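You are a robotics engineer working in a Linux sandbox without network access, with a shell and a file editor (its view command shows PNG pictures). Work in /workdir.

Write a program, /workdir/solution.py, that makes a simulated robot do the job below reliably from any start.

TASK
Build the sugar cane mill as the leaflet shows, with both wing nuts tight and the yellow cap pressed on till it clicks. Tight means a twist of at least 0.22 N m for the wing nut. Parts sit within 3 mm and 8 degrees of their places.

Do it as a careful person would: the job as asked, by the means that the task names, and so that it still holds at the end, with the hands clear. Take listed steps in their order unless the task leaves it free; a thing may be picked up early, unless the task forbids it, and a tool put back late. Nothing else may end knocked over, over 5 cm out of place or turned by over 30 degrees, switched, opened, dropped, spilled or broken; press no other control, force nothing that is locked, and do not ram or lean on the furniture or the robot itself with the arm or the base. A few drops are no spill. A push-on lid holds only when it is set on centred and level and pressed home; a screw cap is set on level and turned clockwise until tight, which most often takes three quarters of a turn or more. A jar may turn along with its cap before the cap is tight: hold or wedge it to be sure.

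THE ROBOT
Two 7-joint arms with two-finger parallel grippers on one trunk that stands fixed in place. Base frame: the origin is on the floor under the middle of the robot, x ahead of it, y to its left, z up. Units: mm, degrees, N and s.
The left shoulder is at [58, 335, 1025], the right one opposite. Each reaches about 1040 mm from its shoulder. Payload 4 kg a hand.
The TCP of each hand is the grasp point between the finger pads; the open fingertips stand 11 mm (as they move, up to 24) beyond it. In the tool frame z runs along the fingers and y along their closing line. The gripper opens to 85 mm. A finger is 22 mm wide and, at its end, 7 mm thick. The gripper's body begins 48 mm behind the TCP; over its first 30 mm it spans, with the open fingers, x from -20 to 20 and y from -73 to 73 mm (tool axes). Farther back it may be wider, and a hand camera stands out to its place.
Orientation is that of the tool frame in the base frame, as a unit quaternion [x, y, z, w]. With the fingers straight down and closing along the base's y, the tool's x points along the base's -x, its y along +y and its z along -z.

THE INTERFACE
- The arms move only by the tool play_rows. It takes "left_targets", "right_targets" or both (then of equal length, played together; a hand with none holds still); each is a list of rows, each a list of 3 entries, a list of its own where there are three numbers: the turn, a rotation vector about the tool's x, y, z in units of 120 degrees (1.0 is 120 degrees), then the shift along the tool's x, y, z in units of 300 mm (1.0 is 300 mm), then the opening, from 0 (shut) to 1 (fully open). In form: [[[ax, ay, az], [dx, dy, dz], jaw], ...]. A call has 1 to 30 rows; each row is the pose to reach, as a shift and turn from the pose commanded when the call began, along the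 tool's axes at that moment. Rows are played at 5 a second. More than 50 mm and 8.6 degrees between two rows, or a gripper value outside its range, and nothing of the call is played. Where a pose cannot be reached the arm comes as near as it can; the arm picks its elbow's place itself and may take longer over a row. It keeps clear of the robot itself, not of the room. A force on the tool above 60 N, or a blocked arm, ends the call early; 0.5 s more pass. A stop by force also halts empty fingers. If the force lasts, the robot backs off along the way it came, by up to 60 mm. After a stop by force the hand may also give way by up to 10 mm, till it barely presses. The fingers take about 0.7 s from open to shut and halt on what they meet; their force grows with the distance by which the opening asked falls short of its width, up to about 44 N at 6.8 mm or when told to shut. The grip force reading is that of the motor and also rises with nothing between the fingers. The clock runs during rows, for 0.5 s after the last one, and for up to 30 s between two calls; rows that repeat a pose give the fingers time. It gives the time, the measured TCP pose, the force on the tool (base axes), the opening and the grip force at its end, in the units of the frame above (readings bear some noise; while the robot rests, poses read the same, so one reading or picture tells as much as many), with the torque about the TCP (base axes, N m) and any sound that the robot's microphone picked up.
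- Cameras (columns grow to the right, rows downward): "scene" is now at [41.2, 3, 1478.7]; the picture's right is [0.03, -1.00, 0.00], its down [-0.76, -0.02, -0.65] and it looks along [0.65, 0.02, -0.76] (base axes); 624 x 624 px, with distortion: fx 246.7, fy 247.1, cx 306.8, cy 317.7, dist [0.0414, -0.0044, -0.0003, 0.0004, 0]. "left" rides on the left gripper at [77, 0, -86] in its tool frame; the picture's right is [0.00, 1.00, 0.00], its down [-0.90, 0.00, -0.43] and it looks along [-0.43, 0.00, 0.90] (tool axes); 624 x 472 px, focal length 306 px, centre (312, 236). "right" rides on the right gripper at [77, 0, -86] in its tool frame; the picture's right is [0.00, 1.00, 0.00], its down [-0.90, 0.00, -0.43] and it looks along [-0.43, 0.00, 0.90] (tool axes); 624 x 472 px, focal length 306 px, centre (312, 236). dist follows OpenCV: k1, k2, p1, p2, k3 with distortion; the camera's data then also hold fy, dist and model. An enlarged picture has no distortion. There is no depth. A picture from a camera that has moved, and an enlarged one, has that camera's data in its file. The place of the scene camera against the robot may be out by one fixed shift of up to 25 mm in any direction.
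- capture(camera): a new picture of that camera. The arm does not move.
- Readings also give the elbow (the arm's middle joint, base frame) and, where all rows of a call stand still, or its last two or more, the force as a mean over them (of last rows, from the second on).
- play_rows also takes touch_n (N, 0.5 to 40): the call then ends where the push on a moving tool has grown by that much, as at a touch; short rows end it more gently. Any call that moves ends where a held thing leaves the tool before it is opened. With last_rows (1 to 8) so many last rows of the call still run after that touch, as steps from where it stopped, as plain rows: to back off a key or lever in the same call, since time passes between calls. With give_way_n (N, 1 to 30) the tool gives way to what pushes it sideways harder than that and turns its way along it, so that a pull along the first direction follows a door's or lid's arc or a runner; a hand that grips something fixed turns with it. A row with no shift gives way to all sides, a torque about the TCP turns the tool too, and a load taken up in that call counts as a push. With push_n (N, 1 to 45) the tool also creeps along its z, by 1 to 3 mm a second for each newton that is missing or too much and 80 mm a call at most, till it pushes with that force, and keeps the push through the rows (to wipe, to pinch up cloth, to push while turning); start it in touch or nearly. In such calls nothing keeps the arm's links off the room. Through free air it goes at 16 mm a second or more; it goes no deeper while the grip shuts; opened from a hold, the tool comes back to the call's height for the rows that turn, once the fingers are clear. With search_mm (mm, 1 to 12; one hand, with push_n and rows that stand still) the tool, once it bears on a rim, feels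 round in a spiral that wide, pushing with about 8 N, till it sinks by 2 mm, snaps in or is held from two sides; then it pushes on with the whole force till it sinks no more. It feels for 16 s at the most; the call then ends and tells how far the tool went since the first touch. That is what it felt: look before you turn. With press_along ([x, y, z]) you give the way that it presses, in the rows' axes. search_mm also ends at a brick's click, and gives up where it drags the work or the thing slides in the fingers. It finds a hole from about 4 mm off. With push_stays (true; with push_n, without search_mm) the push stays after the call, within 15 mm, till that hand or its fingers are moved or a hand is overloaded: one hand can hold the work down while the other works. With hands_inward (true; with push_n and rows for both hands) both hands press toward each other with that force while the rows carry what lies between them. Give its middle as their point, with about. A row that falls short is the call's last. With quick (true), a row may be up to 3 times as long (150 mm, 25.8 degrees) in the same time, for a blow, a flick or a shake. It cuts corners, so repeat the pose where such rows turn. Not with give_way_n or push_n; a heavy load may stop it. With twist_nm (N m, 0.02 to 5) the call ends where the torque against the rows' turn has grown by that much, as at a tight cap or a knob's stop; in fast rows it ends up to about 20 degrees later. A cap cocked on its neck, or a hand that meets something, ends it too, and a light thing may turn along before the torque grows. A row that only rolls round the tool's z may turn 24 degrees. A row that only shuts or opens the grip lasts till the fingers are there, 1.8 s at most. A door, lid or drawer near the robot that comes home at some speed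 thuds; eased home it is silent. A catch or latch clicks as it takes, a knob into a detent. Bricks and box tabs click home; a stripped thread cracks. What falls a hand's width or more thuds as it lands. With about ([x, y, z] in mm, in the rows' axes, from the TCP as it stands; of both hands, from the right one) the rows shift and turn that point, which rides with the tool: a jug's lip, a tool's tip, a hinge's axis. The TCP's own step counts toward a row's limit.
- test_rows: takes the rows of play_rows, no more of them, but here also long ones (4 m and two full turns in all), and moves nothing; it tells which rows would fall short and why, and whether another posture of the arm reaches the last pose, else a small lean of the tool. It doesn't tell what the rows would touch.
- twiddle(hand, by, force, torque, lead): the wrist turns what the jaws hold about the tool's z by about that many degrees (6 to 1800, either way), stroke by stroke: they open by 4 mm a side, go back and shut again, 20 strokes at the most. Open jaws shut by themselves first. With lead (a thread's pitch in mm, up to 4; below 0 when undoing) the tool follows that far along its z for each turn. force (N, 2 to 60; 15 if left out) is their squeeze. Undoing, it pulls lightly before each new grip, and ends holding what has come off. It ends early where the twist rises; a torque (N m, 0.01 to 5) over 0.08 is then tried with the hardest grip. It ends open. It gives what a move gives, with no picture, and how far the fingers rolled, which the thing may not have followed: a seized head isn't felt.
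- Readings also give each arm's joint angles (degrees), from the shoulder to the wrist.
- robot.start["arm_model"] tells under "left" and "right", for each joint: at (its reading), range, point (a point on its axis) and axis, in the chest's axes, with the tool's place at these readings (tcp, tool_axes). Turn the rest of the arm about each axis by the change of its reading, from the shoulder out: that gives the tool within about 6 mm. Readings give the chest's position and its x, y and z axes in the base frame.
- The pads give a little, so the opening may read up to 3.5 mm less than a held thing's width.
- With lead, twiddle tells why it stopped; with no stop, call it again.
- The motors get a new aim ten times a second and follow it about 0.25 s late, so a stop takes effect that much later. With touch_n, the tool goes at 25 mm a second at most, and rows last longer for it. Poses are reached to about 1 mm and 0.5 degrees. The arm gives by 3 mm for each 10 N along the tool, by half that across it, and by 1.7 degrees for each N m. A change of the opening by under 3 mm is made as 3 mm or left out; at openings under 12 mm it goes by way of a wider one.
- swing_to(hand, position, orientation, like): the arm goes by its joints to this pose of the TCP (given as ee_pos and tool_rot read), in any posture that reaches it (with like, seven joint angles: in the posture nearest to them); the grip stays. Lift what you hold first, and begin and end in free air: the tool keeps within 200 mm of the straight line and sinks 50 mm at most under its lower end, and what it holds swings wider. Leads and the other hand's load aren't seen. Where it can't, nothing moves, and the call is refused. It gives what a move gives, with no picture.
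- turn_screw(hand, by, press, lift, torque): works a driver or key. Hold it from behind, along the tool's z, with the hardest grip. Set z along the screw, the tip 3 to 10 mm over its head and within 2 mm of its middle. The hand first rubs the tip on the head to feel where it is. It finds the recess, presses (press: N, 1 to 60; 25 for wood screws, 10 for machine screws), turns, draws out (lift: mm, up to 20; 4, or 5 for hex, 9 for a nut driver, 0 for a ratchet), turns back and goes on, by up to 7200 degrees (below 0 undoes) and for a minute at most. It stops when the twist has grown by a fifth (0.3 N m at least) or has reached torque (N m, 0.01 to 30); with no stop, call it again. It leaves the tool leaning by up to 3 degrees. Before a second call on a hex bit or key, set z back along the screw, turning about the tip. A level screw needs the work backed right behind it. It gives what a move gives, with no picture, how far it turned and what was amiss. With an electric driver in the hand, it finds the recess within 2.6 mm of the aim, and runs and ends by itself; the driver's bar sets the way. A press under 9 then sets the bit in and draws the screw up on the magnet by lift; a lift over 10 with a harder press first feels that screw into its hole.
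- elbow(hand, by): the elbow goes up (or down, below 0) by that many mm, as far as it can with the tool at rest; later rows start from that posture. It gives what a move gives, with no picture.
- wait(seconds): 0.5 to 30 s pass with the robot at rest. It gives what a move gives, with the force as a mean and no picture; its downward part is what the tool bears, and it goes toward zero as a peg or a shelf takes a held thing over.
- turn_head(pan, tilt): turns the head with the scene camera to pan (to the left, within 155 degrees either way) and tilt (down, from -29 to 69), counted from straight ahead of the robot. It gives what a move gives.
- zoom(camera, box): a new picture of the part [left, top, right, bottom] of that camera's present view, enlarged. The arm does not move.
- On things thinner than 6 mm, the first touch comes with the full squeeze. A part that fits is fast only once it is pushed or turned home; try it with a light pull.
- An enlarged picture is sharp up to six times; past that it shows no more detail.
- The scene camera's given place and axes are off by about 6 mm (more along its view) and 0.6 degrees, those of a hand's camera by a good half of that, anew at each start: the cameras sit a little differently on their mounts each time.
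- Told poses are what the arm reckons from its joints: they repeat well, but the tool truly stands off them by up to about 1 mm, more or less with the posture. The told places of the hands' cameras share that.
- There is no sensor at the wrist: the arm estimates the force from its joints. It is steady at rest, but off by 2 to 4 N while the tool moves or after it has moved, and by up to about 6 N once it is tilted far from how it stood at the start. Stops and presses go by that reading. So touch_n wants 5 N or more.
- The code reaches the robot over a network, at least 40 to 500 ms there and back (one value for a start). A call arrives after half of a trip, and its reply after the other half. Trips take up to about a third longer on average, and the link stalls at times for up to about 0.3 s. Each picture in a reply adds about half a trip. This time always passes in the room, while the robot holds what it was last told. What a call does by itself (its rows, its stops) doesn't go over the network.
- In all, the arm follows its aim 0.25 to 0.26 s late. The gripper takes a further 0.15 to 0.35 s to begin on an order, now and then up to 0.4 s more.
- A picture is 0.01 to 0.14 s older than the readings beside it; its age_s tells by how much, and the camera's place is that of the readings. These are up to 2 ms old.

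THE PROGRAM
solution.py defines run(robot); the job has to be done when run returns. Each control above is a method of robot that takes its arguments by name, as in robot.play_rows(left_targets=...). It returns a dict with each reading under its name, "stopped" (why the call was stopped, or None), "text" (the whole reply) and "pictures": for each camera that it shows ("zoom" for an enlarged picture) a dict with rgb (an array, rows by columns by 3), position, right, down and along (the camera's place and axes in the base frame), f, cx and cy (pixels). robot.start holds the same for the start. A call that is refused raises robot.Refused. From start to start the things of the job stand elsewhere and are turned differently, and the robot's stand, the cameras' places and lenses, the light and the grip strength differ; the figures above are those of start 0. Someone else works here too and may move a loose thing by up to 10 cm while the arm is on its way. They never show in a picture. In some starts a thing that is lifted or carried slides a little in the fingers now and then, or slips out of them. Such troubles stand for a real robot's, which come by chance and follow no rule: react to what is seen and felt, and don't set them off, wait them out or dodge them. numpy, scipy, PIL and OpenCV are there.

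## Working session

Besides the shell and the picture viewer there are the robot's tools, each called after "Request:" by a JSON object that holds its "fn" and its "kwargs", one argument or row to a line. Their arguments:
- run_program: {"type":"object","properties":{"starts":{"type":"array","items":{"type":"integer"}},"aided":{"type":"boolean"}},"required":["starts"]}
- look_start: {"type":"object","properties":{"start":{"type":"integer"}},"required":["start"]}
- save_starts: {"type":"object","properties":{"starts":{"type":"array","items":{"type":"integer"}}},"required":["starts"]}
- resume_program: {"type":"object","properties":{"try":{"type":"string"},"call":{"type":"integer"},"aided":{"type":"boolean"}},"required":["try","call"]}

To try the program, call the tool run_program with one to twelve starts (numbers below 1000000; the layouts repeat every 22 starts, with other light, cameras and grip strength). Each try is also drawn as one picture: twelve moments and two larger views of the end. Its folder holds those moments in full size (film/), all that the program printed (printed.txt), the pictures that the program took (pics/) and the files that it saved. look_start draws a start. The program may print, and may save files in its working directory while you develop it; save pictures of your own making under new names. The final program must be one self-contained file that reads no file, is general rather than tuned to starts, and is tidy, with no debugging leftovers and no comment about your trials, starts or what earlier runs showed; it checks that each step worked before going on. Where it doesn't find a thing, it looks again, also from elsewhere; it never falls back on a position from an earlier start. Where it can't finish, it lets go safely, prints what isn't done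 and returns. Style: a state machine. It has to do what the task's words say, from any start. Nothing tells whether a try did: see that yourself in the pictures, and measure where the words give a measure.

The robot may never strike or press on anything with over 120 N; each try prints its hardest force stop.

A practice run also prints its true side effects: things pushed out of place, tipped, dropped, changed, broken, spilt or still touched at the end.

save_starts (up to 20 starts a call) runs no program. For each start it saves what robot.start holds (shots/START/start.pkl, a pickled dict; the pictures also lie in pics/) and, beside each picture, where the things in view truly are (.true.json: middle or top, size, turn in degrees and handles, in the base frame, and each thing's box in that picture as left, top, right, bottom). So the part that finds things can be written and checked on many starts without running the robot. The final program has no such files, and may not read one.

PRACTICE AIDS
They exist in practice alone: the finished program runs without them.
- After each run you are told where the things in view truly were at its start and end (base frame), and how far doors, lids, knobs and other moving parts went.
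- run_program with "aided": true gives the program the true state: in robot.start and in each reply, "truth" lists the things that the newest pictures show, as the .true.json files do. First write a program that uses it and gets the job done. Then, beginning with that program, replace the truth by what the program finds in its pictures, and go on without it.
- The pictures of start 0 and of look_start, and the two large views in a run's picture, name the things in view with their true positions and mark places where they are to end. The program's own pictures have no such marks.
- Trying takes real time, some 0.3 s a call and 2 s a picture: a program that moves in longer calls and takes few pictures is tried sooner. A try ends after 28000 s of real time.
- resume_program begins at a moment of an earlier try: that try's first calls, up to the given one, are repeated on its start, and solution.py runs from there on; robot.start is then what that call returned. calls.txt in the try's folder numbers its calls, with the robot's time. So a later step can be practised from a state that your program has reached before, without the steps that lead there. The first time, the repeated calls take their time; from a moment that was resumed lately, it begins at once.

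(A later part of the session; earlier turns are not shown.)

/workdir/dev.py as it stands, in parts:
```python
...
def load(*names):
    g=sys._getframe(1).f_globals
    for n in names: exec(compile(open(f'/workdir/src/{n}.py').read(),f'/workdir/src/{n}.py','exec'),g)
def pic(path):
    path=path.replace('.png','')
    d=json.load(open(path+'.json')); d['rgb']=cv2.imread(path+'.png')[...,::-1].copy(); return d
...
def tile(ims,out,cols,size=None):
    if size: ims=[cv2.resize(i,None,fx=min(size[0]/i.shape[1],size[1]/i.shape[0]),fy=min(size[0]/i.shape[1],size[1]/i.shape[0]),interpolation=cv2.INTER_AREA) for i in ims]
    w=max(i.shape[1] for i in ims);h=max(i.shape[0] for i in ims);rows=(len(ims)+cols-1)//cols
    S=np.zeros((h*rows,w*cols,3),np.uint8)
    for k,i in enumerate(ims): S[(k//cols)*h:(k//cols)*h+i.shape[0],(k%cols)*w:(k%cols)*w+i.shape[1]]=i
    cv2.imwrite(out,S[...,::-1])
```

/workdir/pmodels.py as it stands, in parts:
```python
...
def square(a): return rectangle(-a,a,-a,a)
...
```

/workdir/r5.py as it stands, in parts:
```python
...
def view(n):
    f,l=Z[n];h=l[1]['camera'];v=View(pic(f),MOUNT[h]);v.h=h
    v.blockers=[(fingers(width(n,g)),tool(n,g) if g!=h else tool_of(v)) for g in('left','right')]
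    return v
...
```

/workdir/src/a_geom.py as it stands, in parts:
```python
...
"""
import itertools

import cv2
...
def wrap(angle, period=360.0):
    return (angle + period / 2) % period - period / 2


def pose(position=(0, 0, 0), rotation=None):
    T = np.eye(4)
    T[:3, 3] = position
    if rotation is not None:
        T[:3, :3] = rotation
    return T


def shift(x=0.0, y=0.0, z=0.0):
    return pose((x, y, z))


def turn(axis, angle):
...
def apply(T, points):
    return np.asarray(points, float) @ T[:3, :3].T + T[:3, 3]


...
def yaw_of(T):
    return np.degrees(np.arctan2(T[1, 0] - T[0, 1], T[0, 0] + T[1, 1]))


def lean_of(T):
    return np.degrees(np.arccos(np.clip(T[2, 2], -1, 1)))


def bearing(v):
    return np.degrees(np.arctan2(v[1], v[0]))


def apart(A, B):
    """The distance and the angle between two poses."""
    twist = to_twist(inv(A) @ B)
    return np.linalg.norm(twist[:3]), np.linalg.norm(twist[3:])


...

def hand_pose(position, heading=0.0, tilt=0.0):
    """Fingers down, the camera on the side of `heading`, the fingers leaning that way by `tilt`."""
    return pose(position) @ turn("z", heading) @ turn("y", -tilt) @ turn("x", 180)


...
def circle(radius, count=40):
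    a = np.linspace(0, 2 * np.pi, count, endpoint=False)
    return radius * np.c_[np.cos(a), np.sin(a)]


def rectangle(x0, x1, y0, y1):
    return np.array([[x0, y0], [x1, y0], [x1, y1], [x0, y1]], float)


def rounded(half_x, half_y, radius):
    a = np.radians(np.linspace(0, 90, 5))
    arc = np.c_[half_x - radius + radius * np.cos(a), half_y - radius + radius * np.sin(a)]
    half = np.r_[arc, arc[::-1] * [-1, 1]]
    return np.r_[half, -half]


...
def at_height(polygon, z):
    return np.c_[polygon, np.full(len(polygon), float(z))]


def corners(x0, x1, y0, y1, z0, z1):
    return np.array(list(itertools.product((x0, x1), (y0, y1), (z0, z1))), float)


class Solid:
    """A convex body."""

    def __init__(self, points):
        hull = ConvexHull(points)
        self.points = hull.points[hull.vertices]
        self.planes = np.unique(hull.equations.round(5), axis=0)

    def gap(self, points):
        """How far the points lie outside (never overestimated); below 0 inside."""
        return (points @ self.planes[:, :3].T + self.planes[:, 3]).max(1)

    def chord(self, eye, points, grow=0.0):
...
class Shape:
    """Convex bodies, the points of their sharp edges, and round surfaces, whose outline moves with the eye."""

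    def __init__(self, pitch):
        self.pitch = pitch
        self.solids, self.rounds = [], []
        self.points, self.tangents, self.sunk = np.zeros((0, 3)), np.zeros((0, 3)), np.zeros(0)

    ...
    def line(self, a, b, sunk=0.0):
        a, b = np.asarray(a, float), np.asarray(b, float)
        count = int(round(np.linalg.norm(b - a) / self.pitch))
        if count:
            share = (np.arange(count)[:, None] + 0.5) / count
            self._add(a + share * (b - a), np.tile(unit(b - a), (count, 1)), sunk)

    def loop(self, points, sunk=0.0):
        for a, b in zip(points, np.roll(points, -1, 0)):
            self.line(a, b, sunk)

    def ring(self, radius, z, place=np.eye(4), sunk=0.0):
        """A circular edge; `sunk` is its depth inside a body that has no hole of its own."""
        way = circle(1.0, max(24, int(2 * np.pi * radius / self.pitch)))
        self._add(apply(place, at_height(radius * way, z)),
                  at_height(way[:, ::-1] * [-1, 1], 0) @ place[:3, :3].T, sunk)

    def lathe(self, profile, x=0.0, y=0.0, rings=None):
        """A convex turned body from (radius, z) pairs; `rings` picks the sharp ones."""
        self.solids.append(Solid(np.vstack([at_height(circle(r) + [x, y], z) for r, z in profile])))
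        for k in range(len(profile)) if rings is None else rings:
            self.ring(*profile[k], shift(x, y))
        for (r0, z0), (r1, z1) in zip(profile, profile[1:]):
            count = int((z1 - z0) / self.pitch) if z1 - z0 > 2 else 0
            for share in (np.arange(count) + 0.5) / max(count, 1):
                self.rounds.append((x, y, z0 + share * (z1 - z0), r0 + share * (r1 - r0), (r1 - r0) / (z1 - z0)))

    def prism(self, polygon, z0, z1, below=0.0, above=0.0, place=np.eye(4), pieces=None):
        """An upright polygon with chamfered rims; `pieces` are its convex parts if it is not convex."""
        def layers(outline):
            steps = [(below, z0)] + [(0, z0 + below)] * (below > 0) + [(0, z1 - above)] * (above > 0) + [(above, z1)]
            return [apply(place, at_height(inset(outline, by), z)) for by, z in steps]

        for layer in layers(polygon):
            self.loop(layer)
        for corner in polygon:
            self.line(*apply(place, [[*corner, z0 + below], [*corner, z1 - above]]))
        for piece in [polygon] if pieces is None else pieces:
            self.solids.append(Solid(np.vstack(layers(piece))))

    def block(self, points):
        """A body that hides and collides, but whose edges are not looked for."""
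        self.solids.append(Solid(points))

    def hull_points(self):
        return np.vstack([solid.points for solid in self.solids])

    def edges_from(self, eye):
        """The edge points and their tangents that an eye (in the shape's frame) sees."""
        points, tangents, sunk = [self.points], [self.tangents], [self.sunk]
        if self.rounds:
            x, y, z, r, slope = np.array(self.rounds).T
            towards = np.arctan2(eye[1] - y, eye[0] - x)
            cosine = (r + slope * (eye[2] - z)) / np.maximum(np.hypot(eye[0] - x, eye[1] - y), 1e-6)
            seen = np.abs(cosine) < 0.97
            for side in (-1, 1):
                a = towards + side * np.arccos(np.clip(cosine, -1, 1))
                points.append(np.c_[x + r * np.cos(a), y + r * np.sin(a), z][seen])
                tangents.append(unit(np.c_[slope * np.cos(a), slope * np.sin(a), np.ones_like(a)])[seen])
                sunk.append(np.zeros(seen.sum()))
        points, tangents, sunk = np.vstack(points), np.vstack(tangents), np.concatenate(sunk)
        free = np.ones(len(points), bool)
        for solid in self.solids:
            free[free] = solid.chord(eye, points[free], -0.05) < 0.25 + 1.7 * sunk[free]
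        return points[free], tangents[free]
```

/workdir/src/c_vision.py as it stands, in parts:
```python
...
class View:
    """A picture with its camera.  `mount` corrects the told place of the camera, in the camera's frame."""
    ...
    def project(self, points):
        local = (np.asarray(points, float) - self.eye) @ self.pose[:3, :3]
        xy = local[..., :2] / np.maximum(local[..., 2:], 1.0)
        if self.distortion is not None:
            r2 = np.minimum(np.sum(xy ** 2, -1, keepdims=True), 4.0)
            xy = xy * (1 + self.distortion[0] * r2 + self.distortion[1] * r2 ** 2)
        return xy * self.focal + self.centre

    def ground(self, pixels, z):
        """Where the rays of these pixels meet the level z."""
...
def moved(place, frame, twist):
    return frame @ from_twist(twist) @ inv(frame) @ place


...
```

View /workdir/v/s.png

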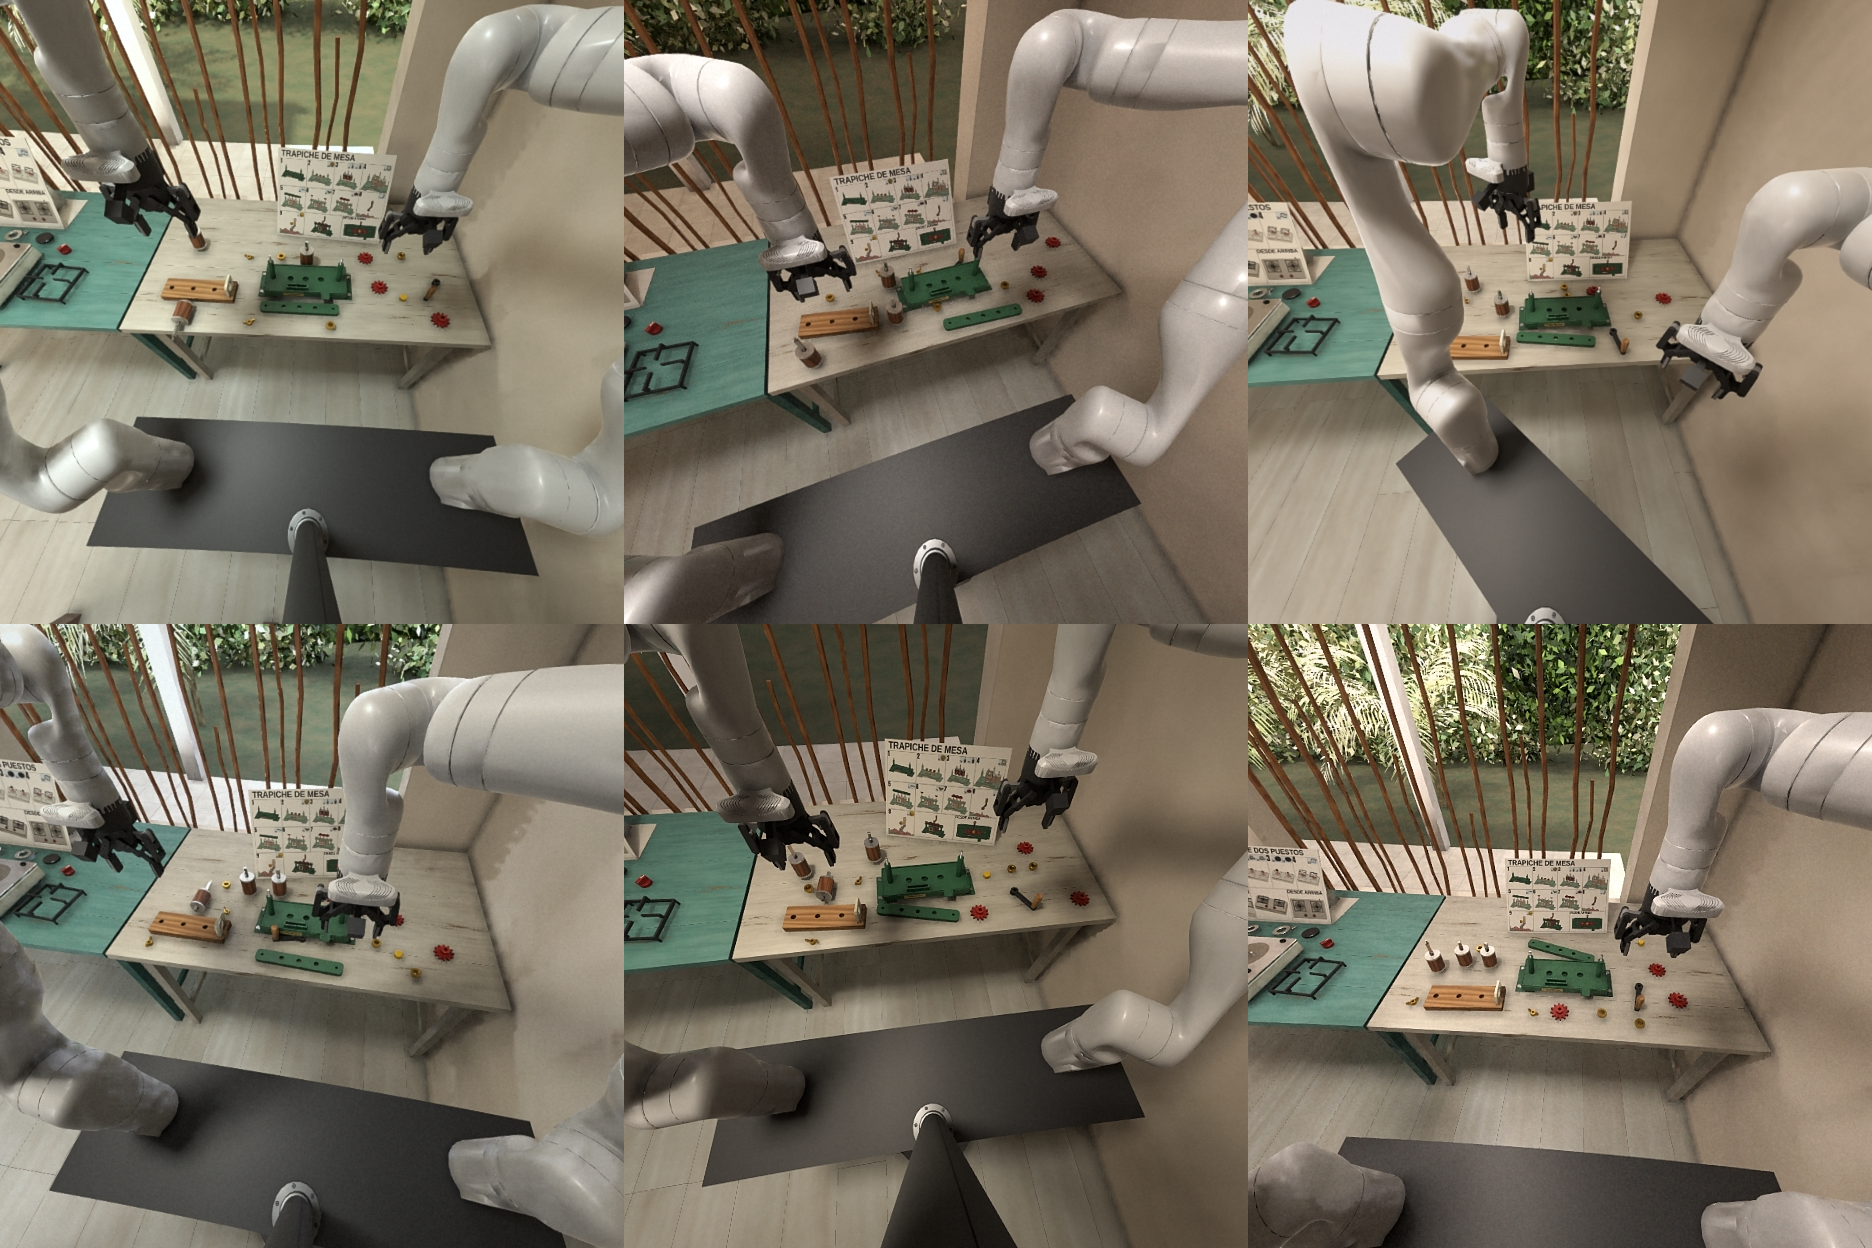

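```bash
cd /workdir; python3 - <<'EOF'
s=open('src/a_geom.py').read()
s=s.replace('''def hand_pose(position, heading=0.0, tilt=0.0):
    """Fingers down, the camera on the side of `heading`, the fingers leaning that way by `tilt`."""
    return pose(position) @ turn("z", heading) @ turn("y", -tilt) @ turn("x", 180)
''','''def hand_pose(position, heading=0.0, tilt=0.0, roll=0.0):
    """Fingers down, the camera on the side of `heading`, the fingers leaning that way by `tilt`."""
    return pose(position) @ turn("z", heading) @ turn("y", -tilt) @ turn("x", 180 + roll)
''')
s=s.replace('''def rounded(''','''def square(half):
    return rectangle(-half, half, -half, half)


def rounded(''')
s=s.replace('''    def __init__(self, points):
        hull = ConvexHull(points)
        self.points = hull.points[hull.vertices]
        self.planes = np.unique(hull.equations.round(5), axis=0)

    def gap(self, points):
        """How far the points lie outside (never overestimated); below 0 inside."""
        return (points @ self.planes[:, :3].T + self.planes[:, 3]).max(1)
''','''    def __init__(self, points, colour=None):
        hull = ConvexHull(points)
        self.colour, self.volume = colour, hull.volume
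        self.points, self.triangles = hull.points[hull.vertices], hull.points[hull.simplices]
        self.planes = np.unique(hull.equations.round(5), axis=0)

    def skin(self, pitch):
        """Points all over the surface, about `pitch` apart."""
        found = [self.points]
        for triangle in self.triangles:
            count = int(np.linalg.norm(triangle - np.roll(triangle, 1, 0), axis=1).max() / pitch) + 1
            i, j = np.nonzero(np.add.outer(np.arange(count + 1), np.arange(count + 1)) <= count)
            found.append(np.c_[i, j, count - i - j] @ triangle / count)
        found = np.vstack(found)
        return found[np.unique(np.rint(found / pitch), axis=0, return_index=True)[1]]
''')
s=s.replace('''    def __init__(self, pitch):
        self.pitch = pitch
''','''    def __init__(self, pitch, colour=None):
        self.pitch, self.colour = pitch, colour
''')
s=s.replace("self.solids.append(Solid(np.vstack([at_height(circle(r) + [x, y], z) for r, z in profile])))","self.block(np.vstack([at_height(circle(r) + [x, y], z) for r, z in profile]))")
s=s.replace("self.solids.append(Solid(np.vstack(layers(piece))))","self.block(np.vstack(layers(piece)))")
s=s.replace('''        self.solids.append(Solid(points))
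''','''        self.solids.append(Solid(points, self.colour))
''')
s=s.replace('''    def edges_from(self''','''    def skin(self, pitch):
        return np.vstack([solid.skin(pitch) for solid in self.solids])

    def edges_from(self''')
s=s.replace("import itertools\n","import functools\nimport itertools\n")
open('src/a_geom.py','w').write(s)
EOF
cat > src/b_models.py <<'EOF'


# ------------------------------------------------------------------ the gripper

FULL_OPENING = 85.0
CAMERA_MOUNT = pose((77.3, 0.0, -86.6), np.array([[0, 1, 0], [-0.9026, 0, -0.4305], [-0.4305, 0, 0.9026]]).T)


def fingertip(opening):
    """How far the fingertips stand beyond the TCP; they swing on a parallelogram."""
    return np.sqrt(57.5 ** 2 - (opening / 2 - 5.7) ** 2) - 33.0


def pad_shape(opening):
    """The finger pads, whose edges show the hand's camera where it sits."""
    shape, tip = Shape(0.7), fingertip(opening)
    a = np.radians([0, 30, 60, 90])
    corner = np.c_[6.5 + 4.5 * np.cos(a), tip - 4.5 + 4.5 * np.sin(a)]
    outline = np.r_[[[11, tip - 37.6]], corner, corner[::-1] * [-1, 1], [[-11, tip - 37.6]]]
    for side in (-1, 1):
        face, seam, back = (np.insert(outline, 1, side * (opening / 2 + y), axis=1) for y in (0.1, 1.7, 6.8))
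        shape.loop(face)
        for a, b in ((back[0], back[1]), (seam[0], seam[1]), (seam[0], seam[-1]), (face[0], back[0]), (face[3], back[3])):
            shape.line(a, b)
        shape.block(np.r_[face, back])
        shape.block(corners(-7.5, 7.5, side * (opening / 2 + 1.6), side * (opening / 2 + 25), tip - 70, tip - 36.6))
        shape.block(corners(-19.5, 19.5, side * (opening / 2 - 3), side * (opening / 2 + 25), tip - 70, tip - 50))
    return shape


@functools.lru_cache(maxsize=None)
def finger_shape(opening):
    shape, half, tip = Shape(1.0), opening / 2, fingertip(opening)
    for side in (-1, 1):
        for boxes in ([(11, half, half + 6.7, tip - 38, tip)],
                      [(7.5, half + 5, half + 13.5, tip - 40, tip - 6.5)],
                      [(13.5, half + 1, half + 32, tip - 58, tip - 46), (9, half + 6, half + 14, tip - 34, tip - 33)],
                      [(19.5, half + 0.5, half + 15, tip - 52, tip - 37), (19.5, 6, 20, -85, -75)],
                      [(13.5, half + 18, half + 32, tip - 58, tip - 44), (13.5, 50, 68, -88, -74)]):
            shape.block(np.vstack([corners(-x, x, side * y0, side * y1, z0, z1) for x, y0, y1, z0, z1 in boxes]))
    return shape


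def wrist_shape():
    """The palm, the cameras and the last links of the arm."""
    shape = Shape(1.0)
    shape.block(np.r_[corners(-20, 20, -24, 24, -52, -48), at_height(circle(40, 12), -90), at_height(circle(44, 12), -150)])
    shape.block(corners(-58, -28, -22, 22, -128, -72))
    shape.block(np.r_[corners(62, 102, -17, 17, -118, -72), corners(35, 36, -6, 6, -125, -105)])
    shape.block(corners(0, 92, -50, 50, -195, -142))
    shape.block(np.r_[at_height(circle(46, 12), -150), at_height(circle(58, 12), -360)])
    return shape


WRIST = wrist_shape()
WRIST_SKIN = np.vstack([solid.skin(pitch) for solid, pitch in zip(WRIST.solids, (10, 12, 10, 18, 25))])


@functools.lru_cache(maxsize=None)
def hand_skin(opening):
    fingers = finger_shape(opening).solids
    return np.vstack([WRIST_SKIN] + [solid.skin(pitch) for solid, pitch in zip(fingers, (4, 6, 9, 9, 10) * 2)])


# ------------------------------------------------------------------ the kit
# The mill's frame: the origin is the middle hole of the deck, x points to the back, y to the left.

DECK = 40.5
SHAFTS = (0.0, 54.0, -54.0)
POSTS = (116.0, -116.0)
SLOT = (-41.0, 27.0)
BEAM_SEAT, BEAM_TOP, STUD_TOP = 81.0, 97.0, 106.0


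def base_shape():
    shape = Shape(1.0, "green")
    shape.block(corners(-60.2, 60.2, -143, 143, -DECK, 0))
    shape.block(corners(-55, 55, -166, 166, -DECK, -DECK + 8))
    shape.block(corners(-84, -60, -85, -55, -3, 0))
    for y in SHAFTS:
        shape.ring(11.5, 0, shift(0, y))
        shape.ring(10.3, -1.2, shift(0, y), sunk=1.2)
    for y in POSTS:
        shape.pitch, shape.colour = 2.5, "green"
        shape.lathe([(10, 0), (10, BEAM_SEAT - 0.5), (9.5, BEAM_SEAT)], 0, y, rings=[0, 2])
        shape.pitch, shape.colour = 1.0, None
        shape.lathe([(4, BEAM_SEAT), (4, STUD_TOP - 1), (3, STUD_TOP)], 0, y)
    shape.pitch, shape.colour = 2.5, "green"
    shape.prism(rectangle(-9.7, 9.7, -38.15, 38.15) + SLOT, 0, 10)
    shape.loop(at_height(rectangle(-6.1, 6.1, -34.15, 34.15) + SLOT, 10))
    shape.loop(at_height(rectangle(-4.5, 4.5, -32.6, 32.6) + SLOT, 8.5), sunk=1.5)
    shape.pitch = 9.0
    for rim in ((57.2, 60.2, -140, 140), (-57.2, 57.2, 140, 143), (-57.2, 57.2, -143, -140), (-60.2, -57.2, -55, 140),
                (-60.2, -57.2, -140, -85), (-84, -57.2, -58, -55), (-84, -57.2, -85, -82)):
        shape.prism(rectangle(*rim), 0, 5.3)
    return shape


def bush_shape():
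    shape = Shape(0.7, "brass")
    shape.lathe([(9.3, 0), (10, 0.7), (10, 10)], rings=[0, 1])
    shape.lathe([(14.3, 10), (15, 10.7), (15, 18.3), (14.3, 19)])
    shape.ring(8.85, 19)
    shape.ring(7.35, 17.5, sunk=1.5)
    shape.ring(7.35, 0)
    return shape


def roller_shape(square_top, pin=0.0):
    shape = Shape(1.0)
    shape.lathe([(5.2, 0), (7, 1.8), (7, 15.6)], rings=[0, 1])
    shape.pitch = 2.0
    shape.lathe([(24.6, 15.6), (25, 16), (25, 21.6)], rings=[1, 2])
    shape.lathe([(25, 80.6), (25, 86.2), (24.6, 86.6)])
    shape.colour = "brown"
    shape.lathe([(25, 21.6), (25, 80.6)], rings=[])
    shape.pitch, shape.colour = 0.7, None
    shape.lathe([(7, 86.6), (7, 101.35), (5.65, 102.7)])
    shape.prism(square(4.65), 102.7, square_top, above=1.35)
    if pin:
        shape.lathe([(3.3, square_top), (3.3, square_top + pin - 1), (2.3, square_top + pin)])
    return shape


def guide_shape():
    shape = Shape(1.5, "cream")
    outline = np.array([[-31, 0], [31, 0], [32, 1.4], [32, 62.1], [26, 70], [-26, 70], [-32, 62.1], [-32, 1.4]])
    shape.prism(outline, -4, 4, 0.7, 0.7, place=turn("x", 90))
    for side in (-1, 1):
        shape.ring(17.4, side * 4, shift(z=42) @ turn("x", 90))
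        shape.ring(15.9, side * 2.5, shift(z=42) @ turn("x", 90), sunk=1.5)
    return shape


def beam_shape():
    shape = Shape(3.0, "green")
    shape.prism(rounded(136, 21, 11), 0, 16, 1.2, 1.2)
    shape.pitch = 1.0
    for x in SHAFTS + POSTS:
        for z in (0, 16):
            shape.ring(7.6 if x in SHAFTS else 4.7, z, shift(x))
    return shape


def nut_shape():
    shape = Shape(0.6, "brass")
    shape.lathe([(8.35, 0), (9, 0.65), (9, 11.35), (8.35, 12)])
    shape.ring(4.35, 12)
    shape.ring(4.35, 0)
    wing = np.array([[6, 2.9], [15, 5], [20, 12], [19.5, 18], [16, 20], [6, 12.2]])
    for angle in (0, 180):
        shape.prism(wing, -2.05, 2.05, 0.65, 0.65, place=turn("z", angle) @ turn("x", 90))
    return shape


def gear_shape():
    shape = Shape(0.9, "red")
    tooth = np.array([[21.95, -4.1], [26.8, -3.1], [30.4, -1.6], [30.4, 1.6], [26.8, 3.1], [21.95, 4.1]])
    spins = [turn("z", 30 * k)[:2, :2].T for k in range(12)]
    rooted = tooth - np.outer([2, 0, 0, 0, 0, 2], [1, 0])
    core = np.vstack([tooth[[0, -1]] @ spin for spin in spins])
    shape.prism(np.vstack([tooth @ spin for spin in spins]), 0, 10, 0.8, 0.8,
                pieces=[rooted @ spin for spin in spins] + [core])
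    shape.lathe([(13, 10), (13, 21.3), (12.3, 22)])
    shape.pitch = 0.3
    shape.loop(at_height(square(5.1), 22))
    shape.loop(at_height(square(6.2), 0))
    return shape


def crank_shape():
    shape = Shape(0.9, "black")
    shape.lathe([(12.3, 0), (13, 0.7), (13, 15.3), (12.3, 16)])
    shape.loop(at_height(square(5.15), 16))
    shape.loop(at_height(square(6.5), 0))
    shape.pitch = 1.8
    shape.prism(np.array([[10.5, -7.5], [94, -7.5], [98, -3.5], [98, 3.5], [94, 7.5], [10.5, 7.5]]), 4, 12, 0.7, 0.7)
    shape.colour = "wood"
    shape.lathe([(7.5, 12), (11, 55), (9.1, 69), (8.1, 70)], 88, 0, rings=[0, 3])
    shape.colour = None
    shape.block(np.vstack([at_height(circle(7, 6) + [88, 0], z) for z in (0, 4)]))
    return shape


def cap_shape():
    shape = Shape(0.7, "brass")
    shape.lathe([(11.3, 0), (12, 0.7), (12, 10), (12, 14), (9, 17)])
    shape.ring(5.2, 0)
    shape.ring(3.7, 1.5, sunk=1.5)
    return shape


def holder_shape():
    shape = Shape(4.0, "wood")
    shape.prism(rounded(125, 42, 6), 0, 22, above=1.0)
    return shape


def leaflet_shape():
    shape = Shape(6.0)
    shape.prism(rectangle(-185, 185, 0, 275), -1, 1, place=turn("z", -90) @ turn("x", 75))
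    return shape
EOF
cat > t2.py <<'EOF'
from dev import *
load('a_geom','b_models','c_vision')
import matplotlib; matplotlib.use('Agg'); import matplotlib.pyplot as plt
SH={'bush':bush_shape(),'gear':gear_shape(),'cap':cap_shape(),'nut':nut_shape(),'short':roller_shape(124),'long':roller_shape(142.2,10),'beam':beam_shape(),'crank':crank_shape(),'guide':guide_shape(),'holder':holder_shape()}
ims=[]
for st in range(20):
    for c in('scene','left','right'):
        v=View(pic(f'shots/{st}/pics/000_{c}.png'))
        if c=='scene': ims.append(v.rgb[150:430,120:520])
tile(ims,'v/s.png',5)
print(len(hand_skin(40)),len(WRIST_SKIN))
EOF
time python3 t2.py
```

```text
Traceback (most recent call last):
  File "/workdir/t2.py", line 3, in <module>
    import matplotlib; matplotlib.use('Agg'); import matplotlib.pyplot as plt
    ^^^^^^^^^^^^^^^^^
ModuleNotFoundError: No module named 'matplotlib'

real	0m0.470s
user	0m0.522s
sys	0m0.079s
```

View /workdir/v/s.png

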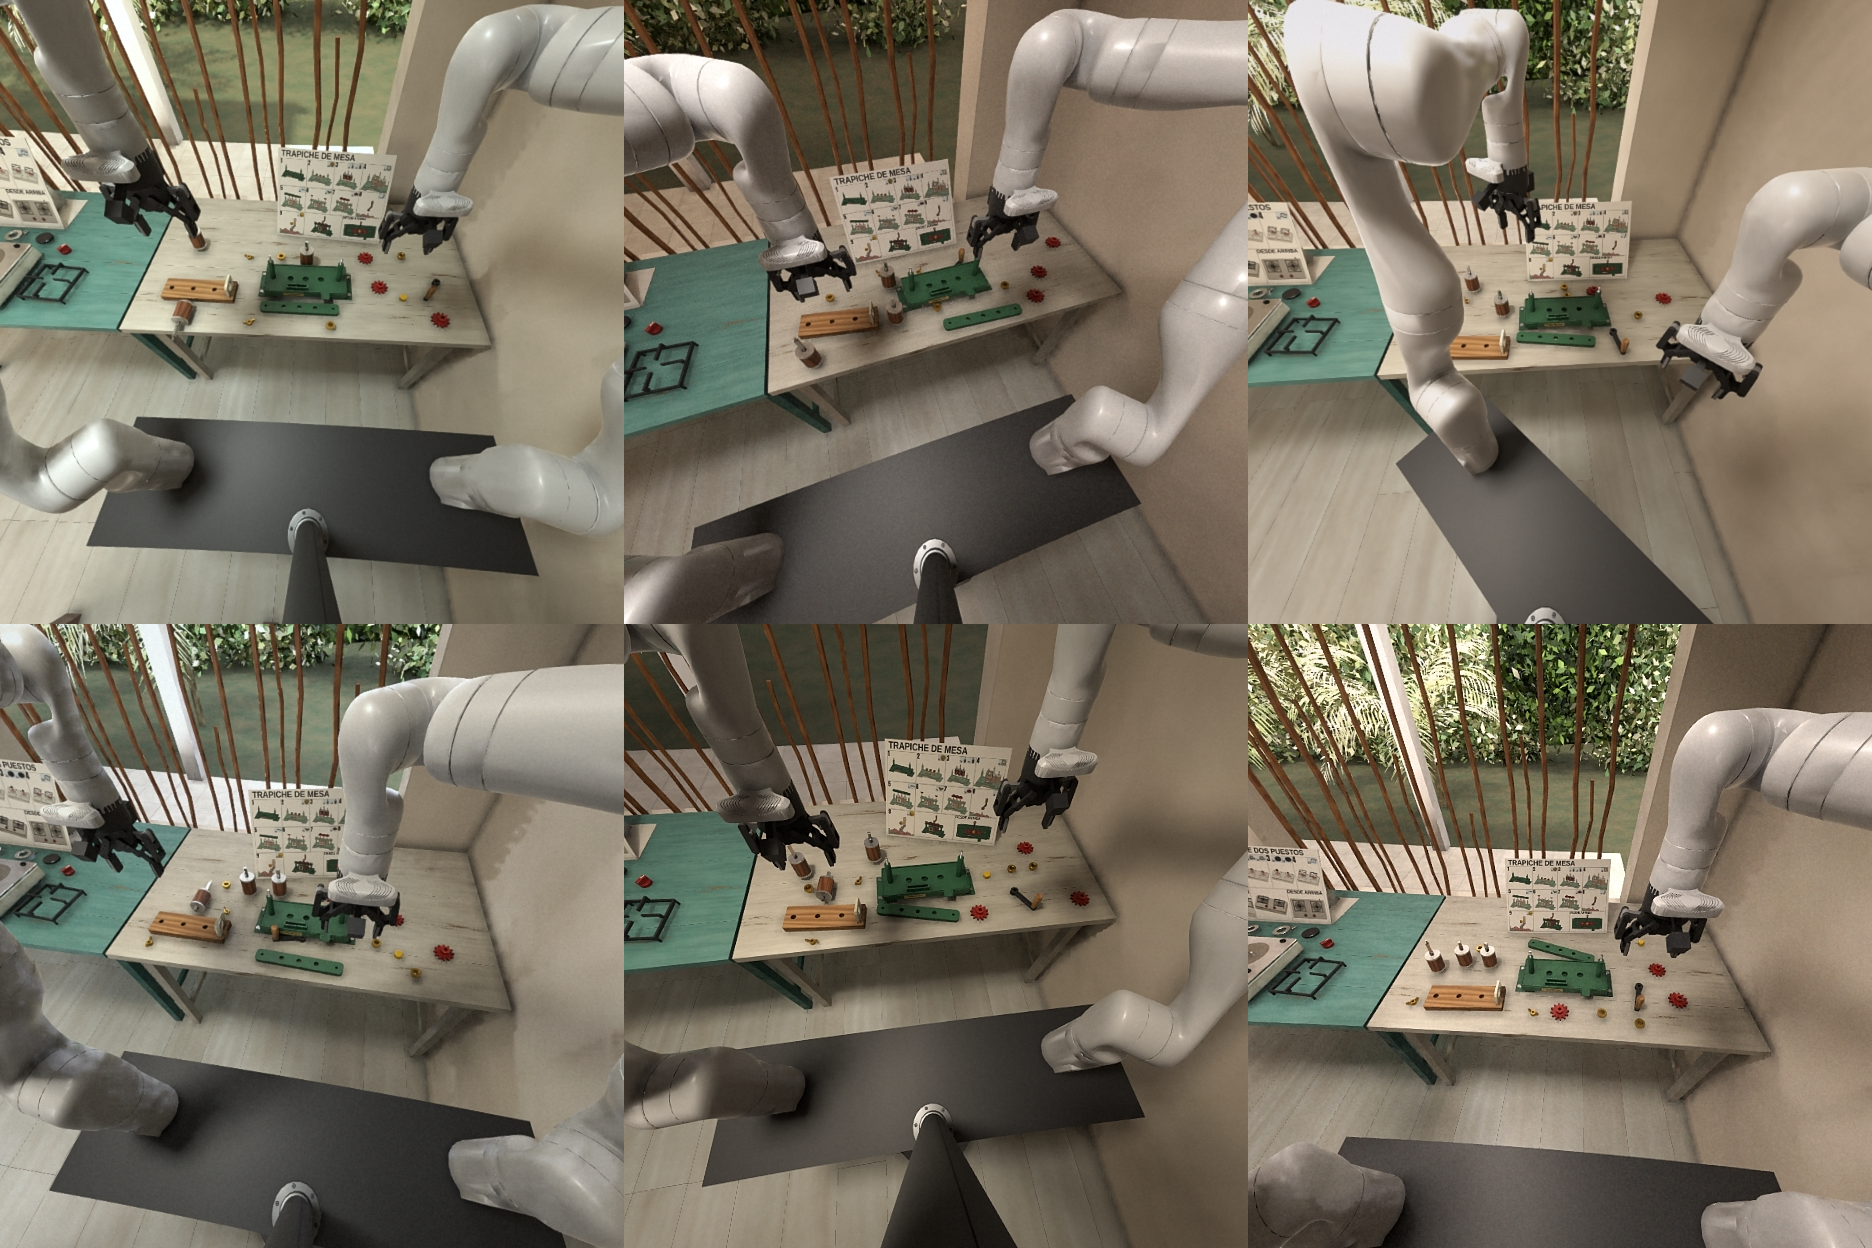

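```bash
cd /workdir; cat >> src/b_models.py <<'EOF'


def resting_poses(shape, period):
    """The ways in which a shape can lie on the level z = 0, the upright one first."""
    hull = Solid(shape.hull_points())
    centre = np.average([s.points.mean(0) for s in shape.solids], 0, [s.volume for s in shape.solids])
    found = {0: np.eye(4)}
    for *normal, offset in hull.planes:
        normal = np.array(normal)
        foot = centre - (normal @ centre + offset) * normal
        rim = hull.planes[hull.planes[:, :3] @ normal < 0.9999]
        slack = -(rim[:, :3] @ foot + rim[:, 3]) / np.linalg.norm(np.cross(rim[:, :3], normal), axis=1).clip(1e-6)
        lean = np.degrees(np.arccos(np.clip(-normal[2], -1, 1)))
        side = bearing(normal) if period and 3 < lean < 177 else 0.0
        if slack.min() > 0.6 and lean > 3:
            key = round(lean / 12), round(side % (period or 360) / 20) % round((period or 360) / 20)
            found.setdefault(key, shift(z=-offset) @ turn("y", lean) @ turn("z", -side))
    return list(found.values())


class Kind:
    """A kind of thing.  It repeats every `period` degrees about its z (0: round), its outline every `outline`."""

    def __init__(self, name, count, shape, colour, period, outline=None, may_fall=True):
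        self.name, self.count, self.shape, self.colour, self.period = name, count, shape, colour, period
        self.outline = period if outline is None else outline
        self.rests = resting_poses(shape, self.outline) if may_fall else [np.eye(4)]
        self.hull = Solid(shape.hull_points())
        low, high = self.hull.points.min(0), self.hull.points.max(0)
        self.middle, self.radius, self.height = (low + high) / 2, np.linalg.norm(high - low) / 2, high[2]

    @functools.cached_property
    def skin(self):
        return self.shape.skin(6.0)


BASE = Kind("base", 1, base_shape(), "green", 360, may_fall=False)
BUSH = Kind("bush", 3, bush_shape(), "brass", 0)
LONG_ROLLER = Kind("long roller", 1, roller_shape(142.2, 10), "wood", 90, 0)
SHORT_ROLLER = Kind("short roller", 2, roller_shape(124), "wood", 90, 0)
GUIDE = Kind("cane guide", 1, guide_shape(), "cream", 180)
BEAM = Kind("top beam", 1, beam_shape(), "green", 180)
NUT = Kind("wing nut", 2, nut_shape(), "brass", 180)
GEAR = Kind("gear", 3, gear_shape(), "red", 90, 30)
CRANK = Kind("crank", 1, crank_shape(), "black", 360)
CAP = Kind("cap", 1, cap_shape(), "brass", 0)
HOLDER = Kind("holder", 1, holder_shape(), "wood", 180, may_fall=False)
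LEAFLET = Kind("leaflet", 1, leaflet_shape(), None, 360, may_fall=False)
EOF
sed -i 's/shape.colour = "brown"/shape.colour = "wood"/' src/b_models.py
cat > src/d_colour.py <<'EOF'


# ------------------------------------------------------------------ colours and outlines

COLOURS = ("green", "red", "brass", "wood", "black", "cream")
PLAIN = len(COLOURS) + 1


def ramp(value, low, high):
    return np.clip((value - low) / (high - low), 0, 1)


def colour_maps(view, background):
    """For each colour, how much each pixel has it; the `background` pixels are mostly the neutral table."""
    light = np.log(cv2.GaussianBlur(view.rgb.astype(np.float32), (0, 0), 0.7) + 6)
    red, green, blue = np.moveaxis(light - np.median(light[background], 0), -1, 0)
    warm, yellow = red - green, green - blue
    maps = {"green": ramp(-warm, 0.15, 0.3) * ramp(yellow + 0.2 * warm, -0.02, 0.06),
            "red": ramp(warm, 0.45, 0.65) * ramp(warm - 2.5 * yellow, 0.0, 0.3),
            "brass": ramp(yellow, 0.3, 0.5) * ramp(yellow - 1.7 * warm, -0.05, 0.2) * ramp(warm, -0.05, 0.05),
            "black": ramp(-red, 0.3, 0.6) * ramp(-yellow, -0.08, 0.0) * ramp(-np.abs(warm), -0.3, -0.2),
            "cream": ramp(yellow, 0.03, 0.08) * ramp(-warm, -0.14, -0.08) * ramp(warm, -0.08, -0.03)}
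    maps["wood"] = ramp(warm, 0.13, 0.24) * ramp(yellow, 0.08, 0.2) * (1 - maps["brass"]) * (1 - maps["red"])
    return {colour: np.float32(values) for colour, values in maps.items()}


def paint(view, shape, place, canvas=None, origin=0):
    """Draws a placed shape, each body with the number of its colour."""
    canvas = np.zeros(view.size[::-1], np.uint8) if canvas is None else canvas
    bodies = [(apply(place, solid.points), solid.colour) for solid in shape.solids]
    for points, colour in sorted(bodies, key=lambda body: -np.linalg.norm(body[0].mean(0) - view.eye)):
        if np.max((points - view.eye) @ view.pose[:3, 2]) > 10:
            outline = cv2.convexHull(np.int32(16 * np.clip(view.project(points) - origin, -8000, 8000)))
            cv2.fillConvexPoly(canvas, outline, COLOURS.index(colour) + 1 if colour else PLAIN, shift=4)
    return canvas


def widened(mask, pixels):
    size = 2 * max(1, int(round(pixels))) + 1
    return cv2.dilate(np.uint8(mask), cv2.getStructuringElement(cv2.MORPH_ELLIPSE, (size, size))) > 0


def window(image, low, high):
    """A part of an image, with zeros where it reaches over the border."""
    return cv2.warpAffine(image, np.c_[np.eye(2), -low], tuple(int(n) for n in high - low), flags=cv2.INTER_NEAREST)


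def slide(view, maps, kind, place, reach):
    """Slides the kind's coloured outline over the maps by up to `reach` mm: the best match (0 to 1) and its pose."""
    middle = apply(place, kind.middle)
    scale = view.scale(middle)
    pixels = view.project(apply(place, kind.hull.points))
    fringe, steps = max(2.0, 3 * scale), int(reach * scale) + 1
    low, high = np.int32(pixels.min(0) - fringe - 2), np.int32(pixels.max(0) + fringe + 3)
    if np.max(high - low) > 3 * view.size[0]:
        return 0.0, place
    labels = paint(view, kind.shape, place, np.zeros((high - low)[::-1], np.uint8), low)
    response, total = 0.0, 0.0
    for number, colour in enumerate(COLOURS, 1):
        inside = labels == number
        if inside.any():
            outside = widened(inside, fringe) & ~inside
            template = inside / inside.sum() - 0.8 * outside / outside.sum()
            part = window(maps[colour], low - steps, high + steps)
            response = response + np.sqrt(inside.sum()) * cv2.matchTemplate(part, np.float32(template), cv2.TM_CCORR)
            total += np.sqrt(inside.sum())
    if not total:
        return 0.0, place
    _, best, _, at = cv2.minMaxLoc(response)
    there = view.ground(view.project(middle) + np.array(at) - steps, middle[2])
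    return best / total, pose(there - middle) @ place


def spun(kind, place, angle):
    """The pose turned about the vertical through the thing's middle."""
    return moved(place, pose(apply(place, kind.middle)), np.array([0, 0, 0, 0, 0, angle], float))


def match(view, maps, kind, rest, pixel, level, reach):
    """The best match of a kind that rests so on that level, near a pixel, at any turn."""
    middle = apply(rest, kind.middle)
    place = pose(view.ground(pixel, level + middle[2]) - middle) @ rest
    period = kind.outline if abs(rest[2, 2]) > 0.99 else 360
    step = min(30.0, 900 / kind.radius, period / 3 or 1)
    best = max((slide(view, maps, kind, spun(kind, place, angle), reach) for angle in np.arange(0, period or 1, step)),
               key=lambda found: found[0])
    while period and best[0] > 0.2 and step * kind.radius > 100:
        step /= 2
        best = max((slide(view, maps, kind, spun(kind, best[1], angle), 8) for angle in (-step, 0, step)),
                   key=lambda found: found[0])
    return best


def blobs(view, values, level, least):
    """The patches of a colour map with at least that area in square mm: their middle pixels and areas, largest first."""
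    _, _, stats, middles = cv2.connectedComponentsWithStats(np.uint8(values > 0.5))
    found = [(pixel, area / view.scale(view.ground(pixel, level)) ** 2)
             for pixel, area in zip(middles[1:], stats[1:, cv2.CC_STAT_AREA]) if area >= 12]
    return sorted((blob for blob in found if blob[1] >= least), key=lambda blob: -blob[1])
EOF
cat > t2.py <<'EOF'
from dev import *
import time
t=time.time();load('a_geom','b_models','c_vision','d_colour');print(time.time()-t)
for k in(BUSH,LONG_ROLLER,GUIDE,BEAM,NUT,GEAR,CRANK,CAP): print(k.name,[(round(lean_of(r)),round(bearing(r[2,:3])),round(r[2,3],1)) for r in k.rests])
ims=[];out={}
for st in range(20):
    t=time.time()
    v=View(pic(f'shots/{st}/pics/000_scene.png'))
    g=v.ground(np.stack(np.meshgrid(np.arange(624),np.arange(624)),-1),740)
    near=(np.hypot(g[...,0],g[...,1])<1000)&(np.hypot(g[...,0],g[...,1])>400)&(g[...,0]>100)
    maps={c:m*near for c,m in colour_maps(v,near).items()}
    res=[match(v,maps,BASE,np.eye(4),p,760,90) for p,a in blobs(v,maps['green'],760,4000)[:4]]
    res.sort(key=lambda r:-r[0]);b=res[0][1]
    if abs(wrap(yaw_of(b)-bearing(b[:3,3])))>90: b=slide(v,maps,BASE,spun(BASE,b,180),30)[1]
    print(st,['%.2f'%r[0] for r in res],b[:3,3],'%.1f'%yaw_of(b),'%.1fs'%(time.time()-t));out[st]=b
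    u=v.project(b[:3,3]).astype(int);im=v.rgb.copy();im[maps['green']>.5]=(0,255,0)
    for c in cv2.findContours(np.uint8(paint(v,BASE.shape,b)>0),0,1)[0]: cv2.drawContours(im,[c],0,(255,0,255),1)
    ims.append(cv2.resize(im[u[1]-70:u[1]+50,u[0]-90:u[0]+90],None,fx=2,fy=2))
tile(ims,'v/s.png',5);pickle.dump(out,open('v/base0.pkl','wb'))
EOF
time python3 t2.py
```

```text
0.4133036136627197
bush [(0, 0, np.float64(0.0)), (64, 180, np.float64(8.6)), (180, 180, np.float64(19.0))]
long roller [(0, 0, np.float64(0.0)), (90, 180, np.float64(24.9)), (180, 180, np.float64(152.2))]
cane guide [(0, 0, np.float64(0.0)), (90, 0, np.float64(32.0)), (90, 90, np.float64(4.0)), (180, 180, np.float64(70.0))]
top beam [(0, 0, np.float64(0.0)), (90, 0, np.float64(136.0)), (90, 90, np.float64(21.0)), (180, 180, np.float64(16.0))]
wing nut [(0, 0, np.float64(0.0)), (90, 76, np.float64(9.0)), (90, -76, np.float64(9.0)), (131, 90, np.float64(14.3)), (180, 180, np.float64(20.0))]
gear [(0, 0, np.float64(0.0)), (90, 0, np.float64(30.4)), (90, 15, np.float64(29.8)), (180, 180, np.float64(22.0))]
crank [(0, 0, np.float64(0.0)), (86, 93, np.float64(12.9)), (86, -93, np.float64(12.9)), (89, 180, np.float64(97.9))]
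cap [(0, 0, np.float64(0.0)), (90, 180, np.float64(12.0)), (180, 180, np.float64(17.0))]
0 ['0.64'] [701.06  32.71 760.  ] -2.9 0.2s
1 ['0.81', '0.54'] [645.83  25.8  760.  ] 0.7 0.4s
2 ['0.79', '0.75'] [612.37  35.11 760.  ] -0.6 0.3s
3 ['0.73'] [624.74  16.02 760.  ] 0.3 0.2s
4 ['0.71', '0.24'] [641.5   63.01 760.  ] -4.5 0.3s
5 ['0.59', '0.31'] [648.53 110.38 760.  ] -2.6 0.4s
6 ['0.75', '0.50'] [ 615.75 -258.81  760.  ] 0.3 0.4s
7 ['0.81', '0.65'] [667.84 -69.29 760.  ] 0.0 0.4s
8 ['0.76', '0.54'] [657.69  57.88 760.  ] -0.2 0.4s
9 ['0.83', '0.33'] [636.31 -37.63 760.  ] -0.7 0.4s
10 ['0.76'] [663.88 -73.57 760.  ] -1.0 0.2s
11 ['0.80'] [629.25 -82.3  760.  ] 0.1 0.2s
12 ['0.81', '0.61'] [640.5  53.2 760. ] 0.4 0.4s
13 ['0.76', '0.38'] [629.52  31.68 760.  ] -0.6 0.4s
14 ['0.63'] [641.47   5.47 760.  ] -5.9 0.2s
15 ['0.79', '0.43'] [645.86 -40.87 760.  ] -0.2 0.4s
16 ['0.78', '0.59'] [569.36 511.76 760.  ] 44.4 0.4s
17 ['0.81', '0.65'] [666.25  31.97 760.  ] 0.0 0.4s
18 ['0.77', '0.77'] [670.53  81.99 760.  ] -1.0 0.3s
19 ['0.78', '0.35'] [624.72  84.26 760.  ] -0.6 0.3s
real	0m7.285s
user	0m7.280s
sys	0m0.124s
```

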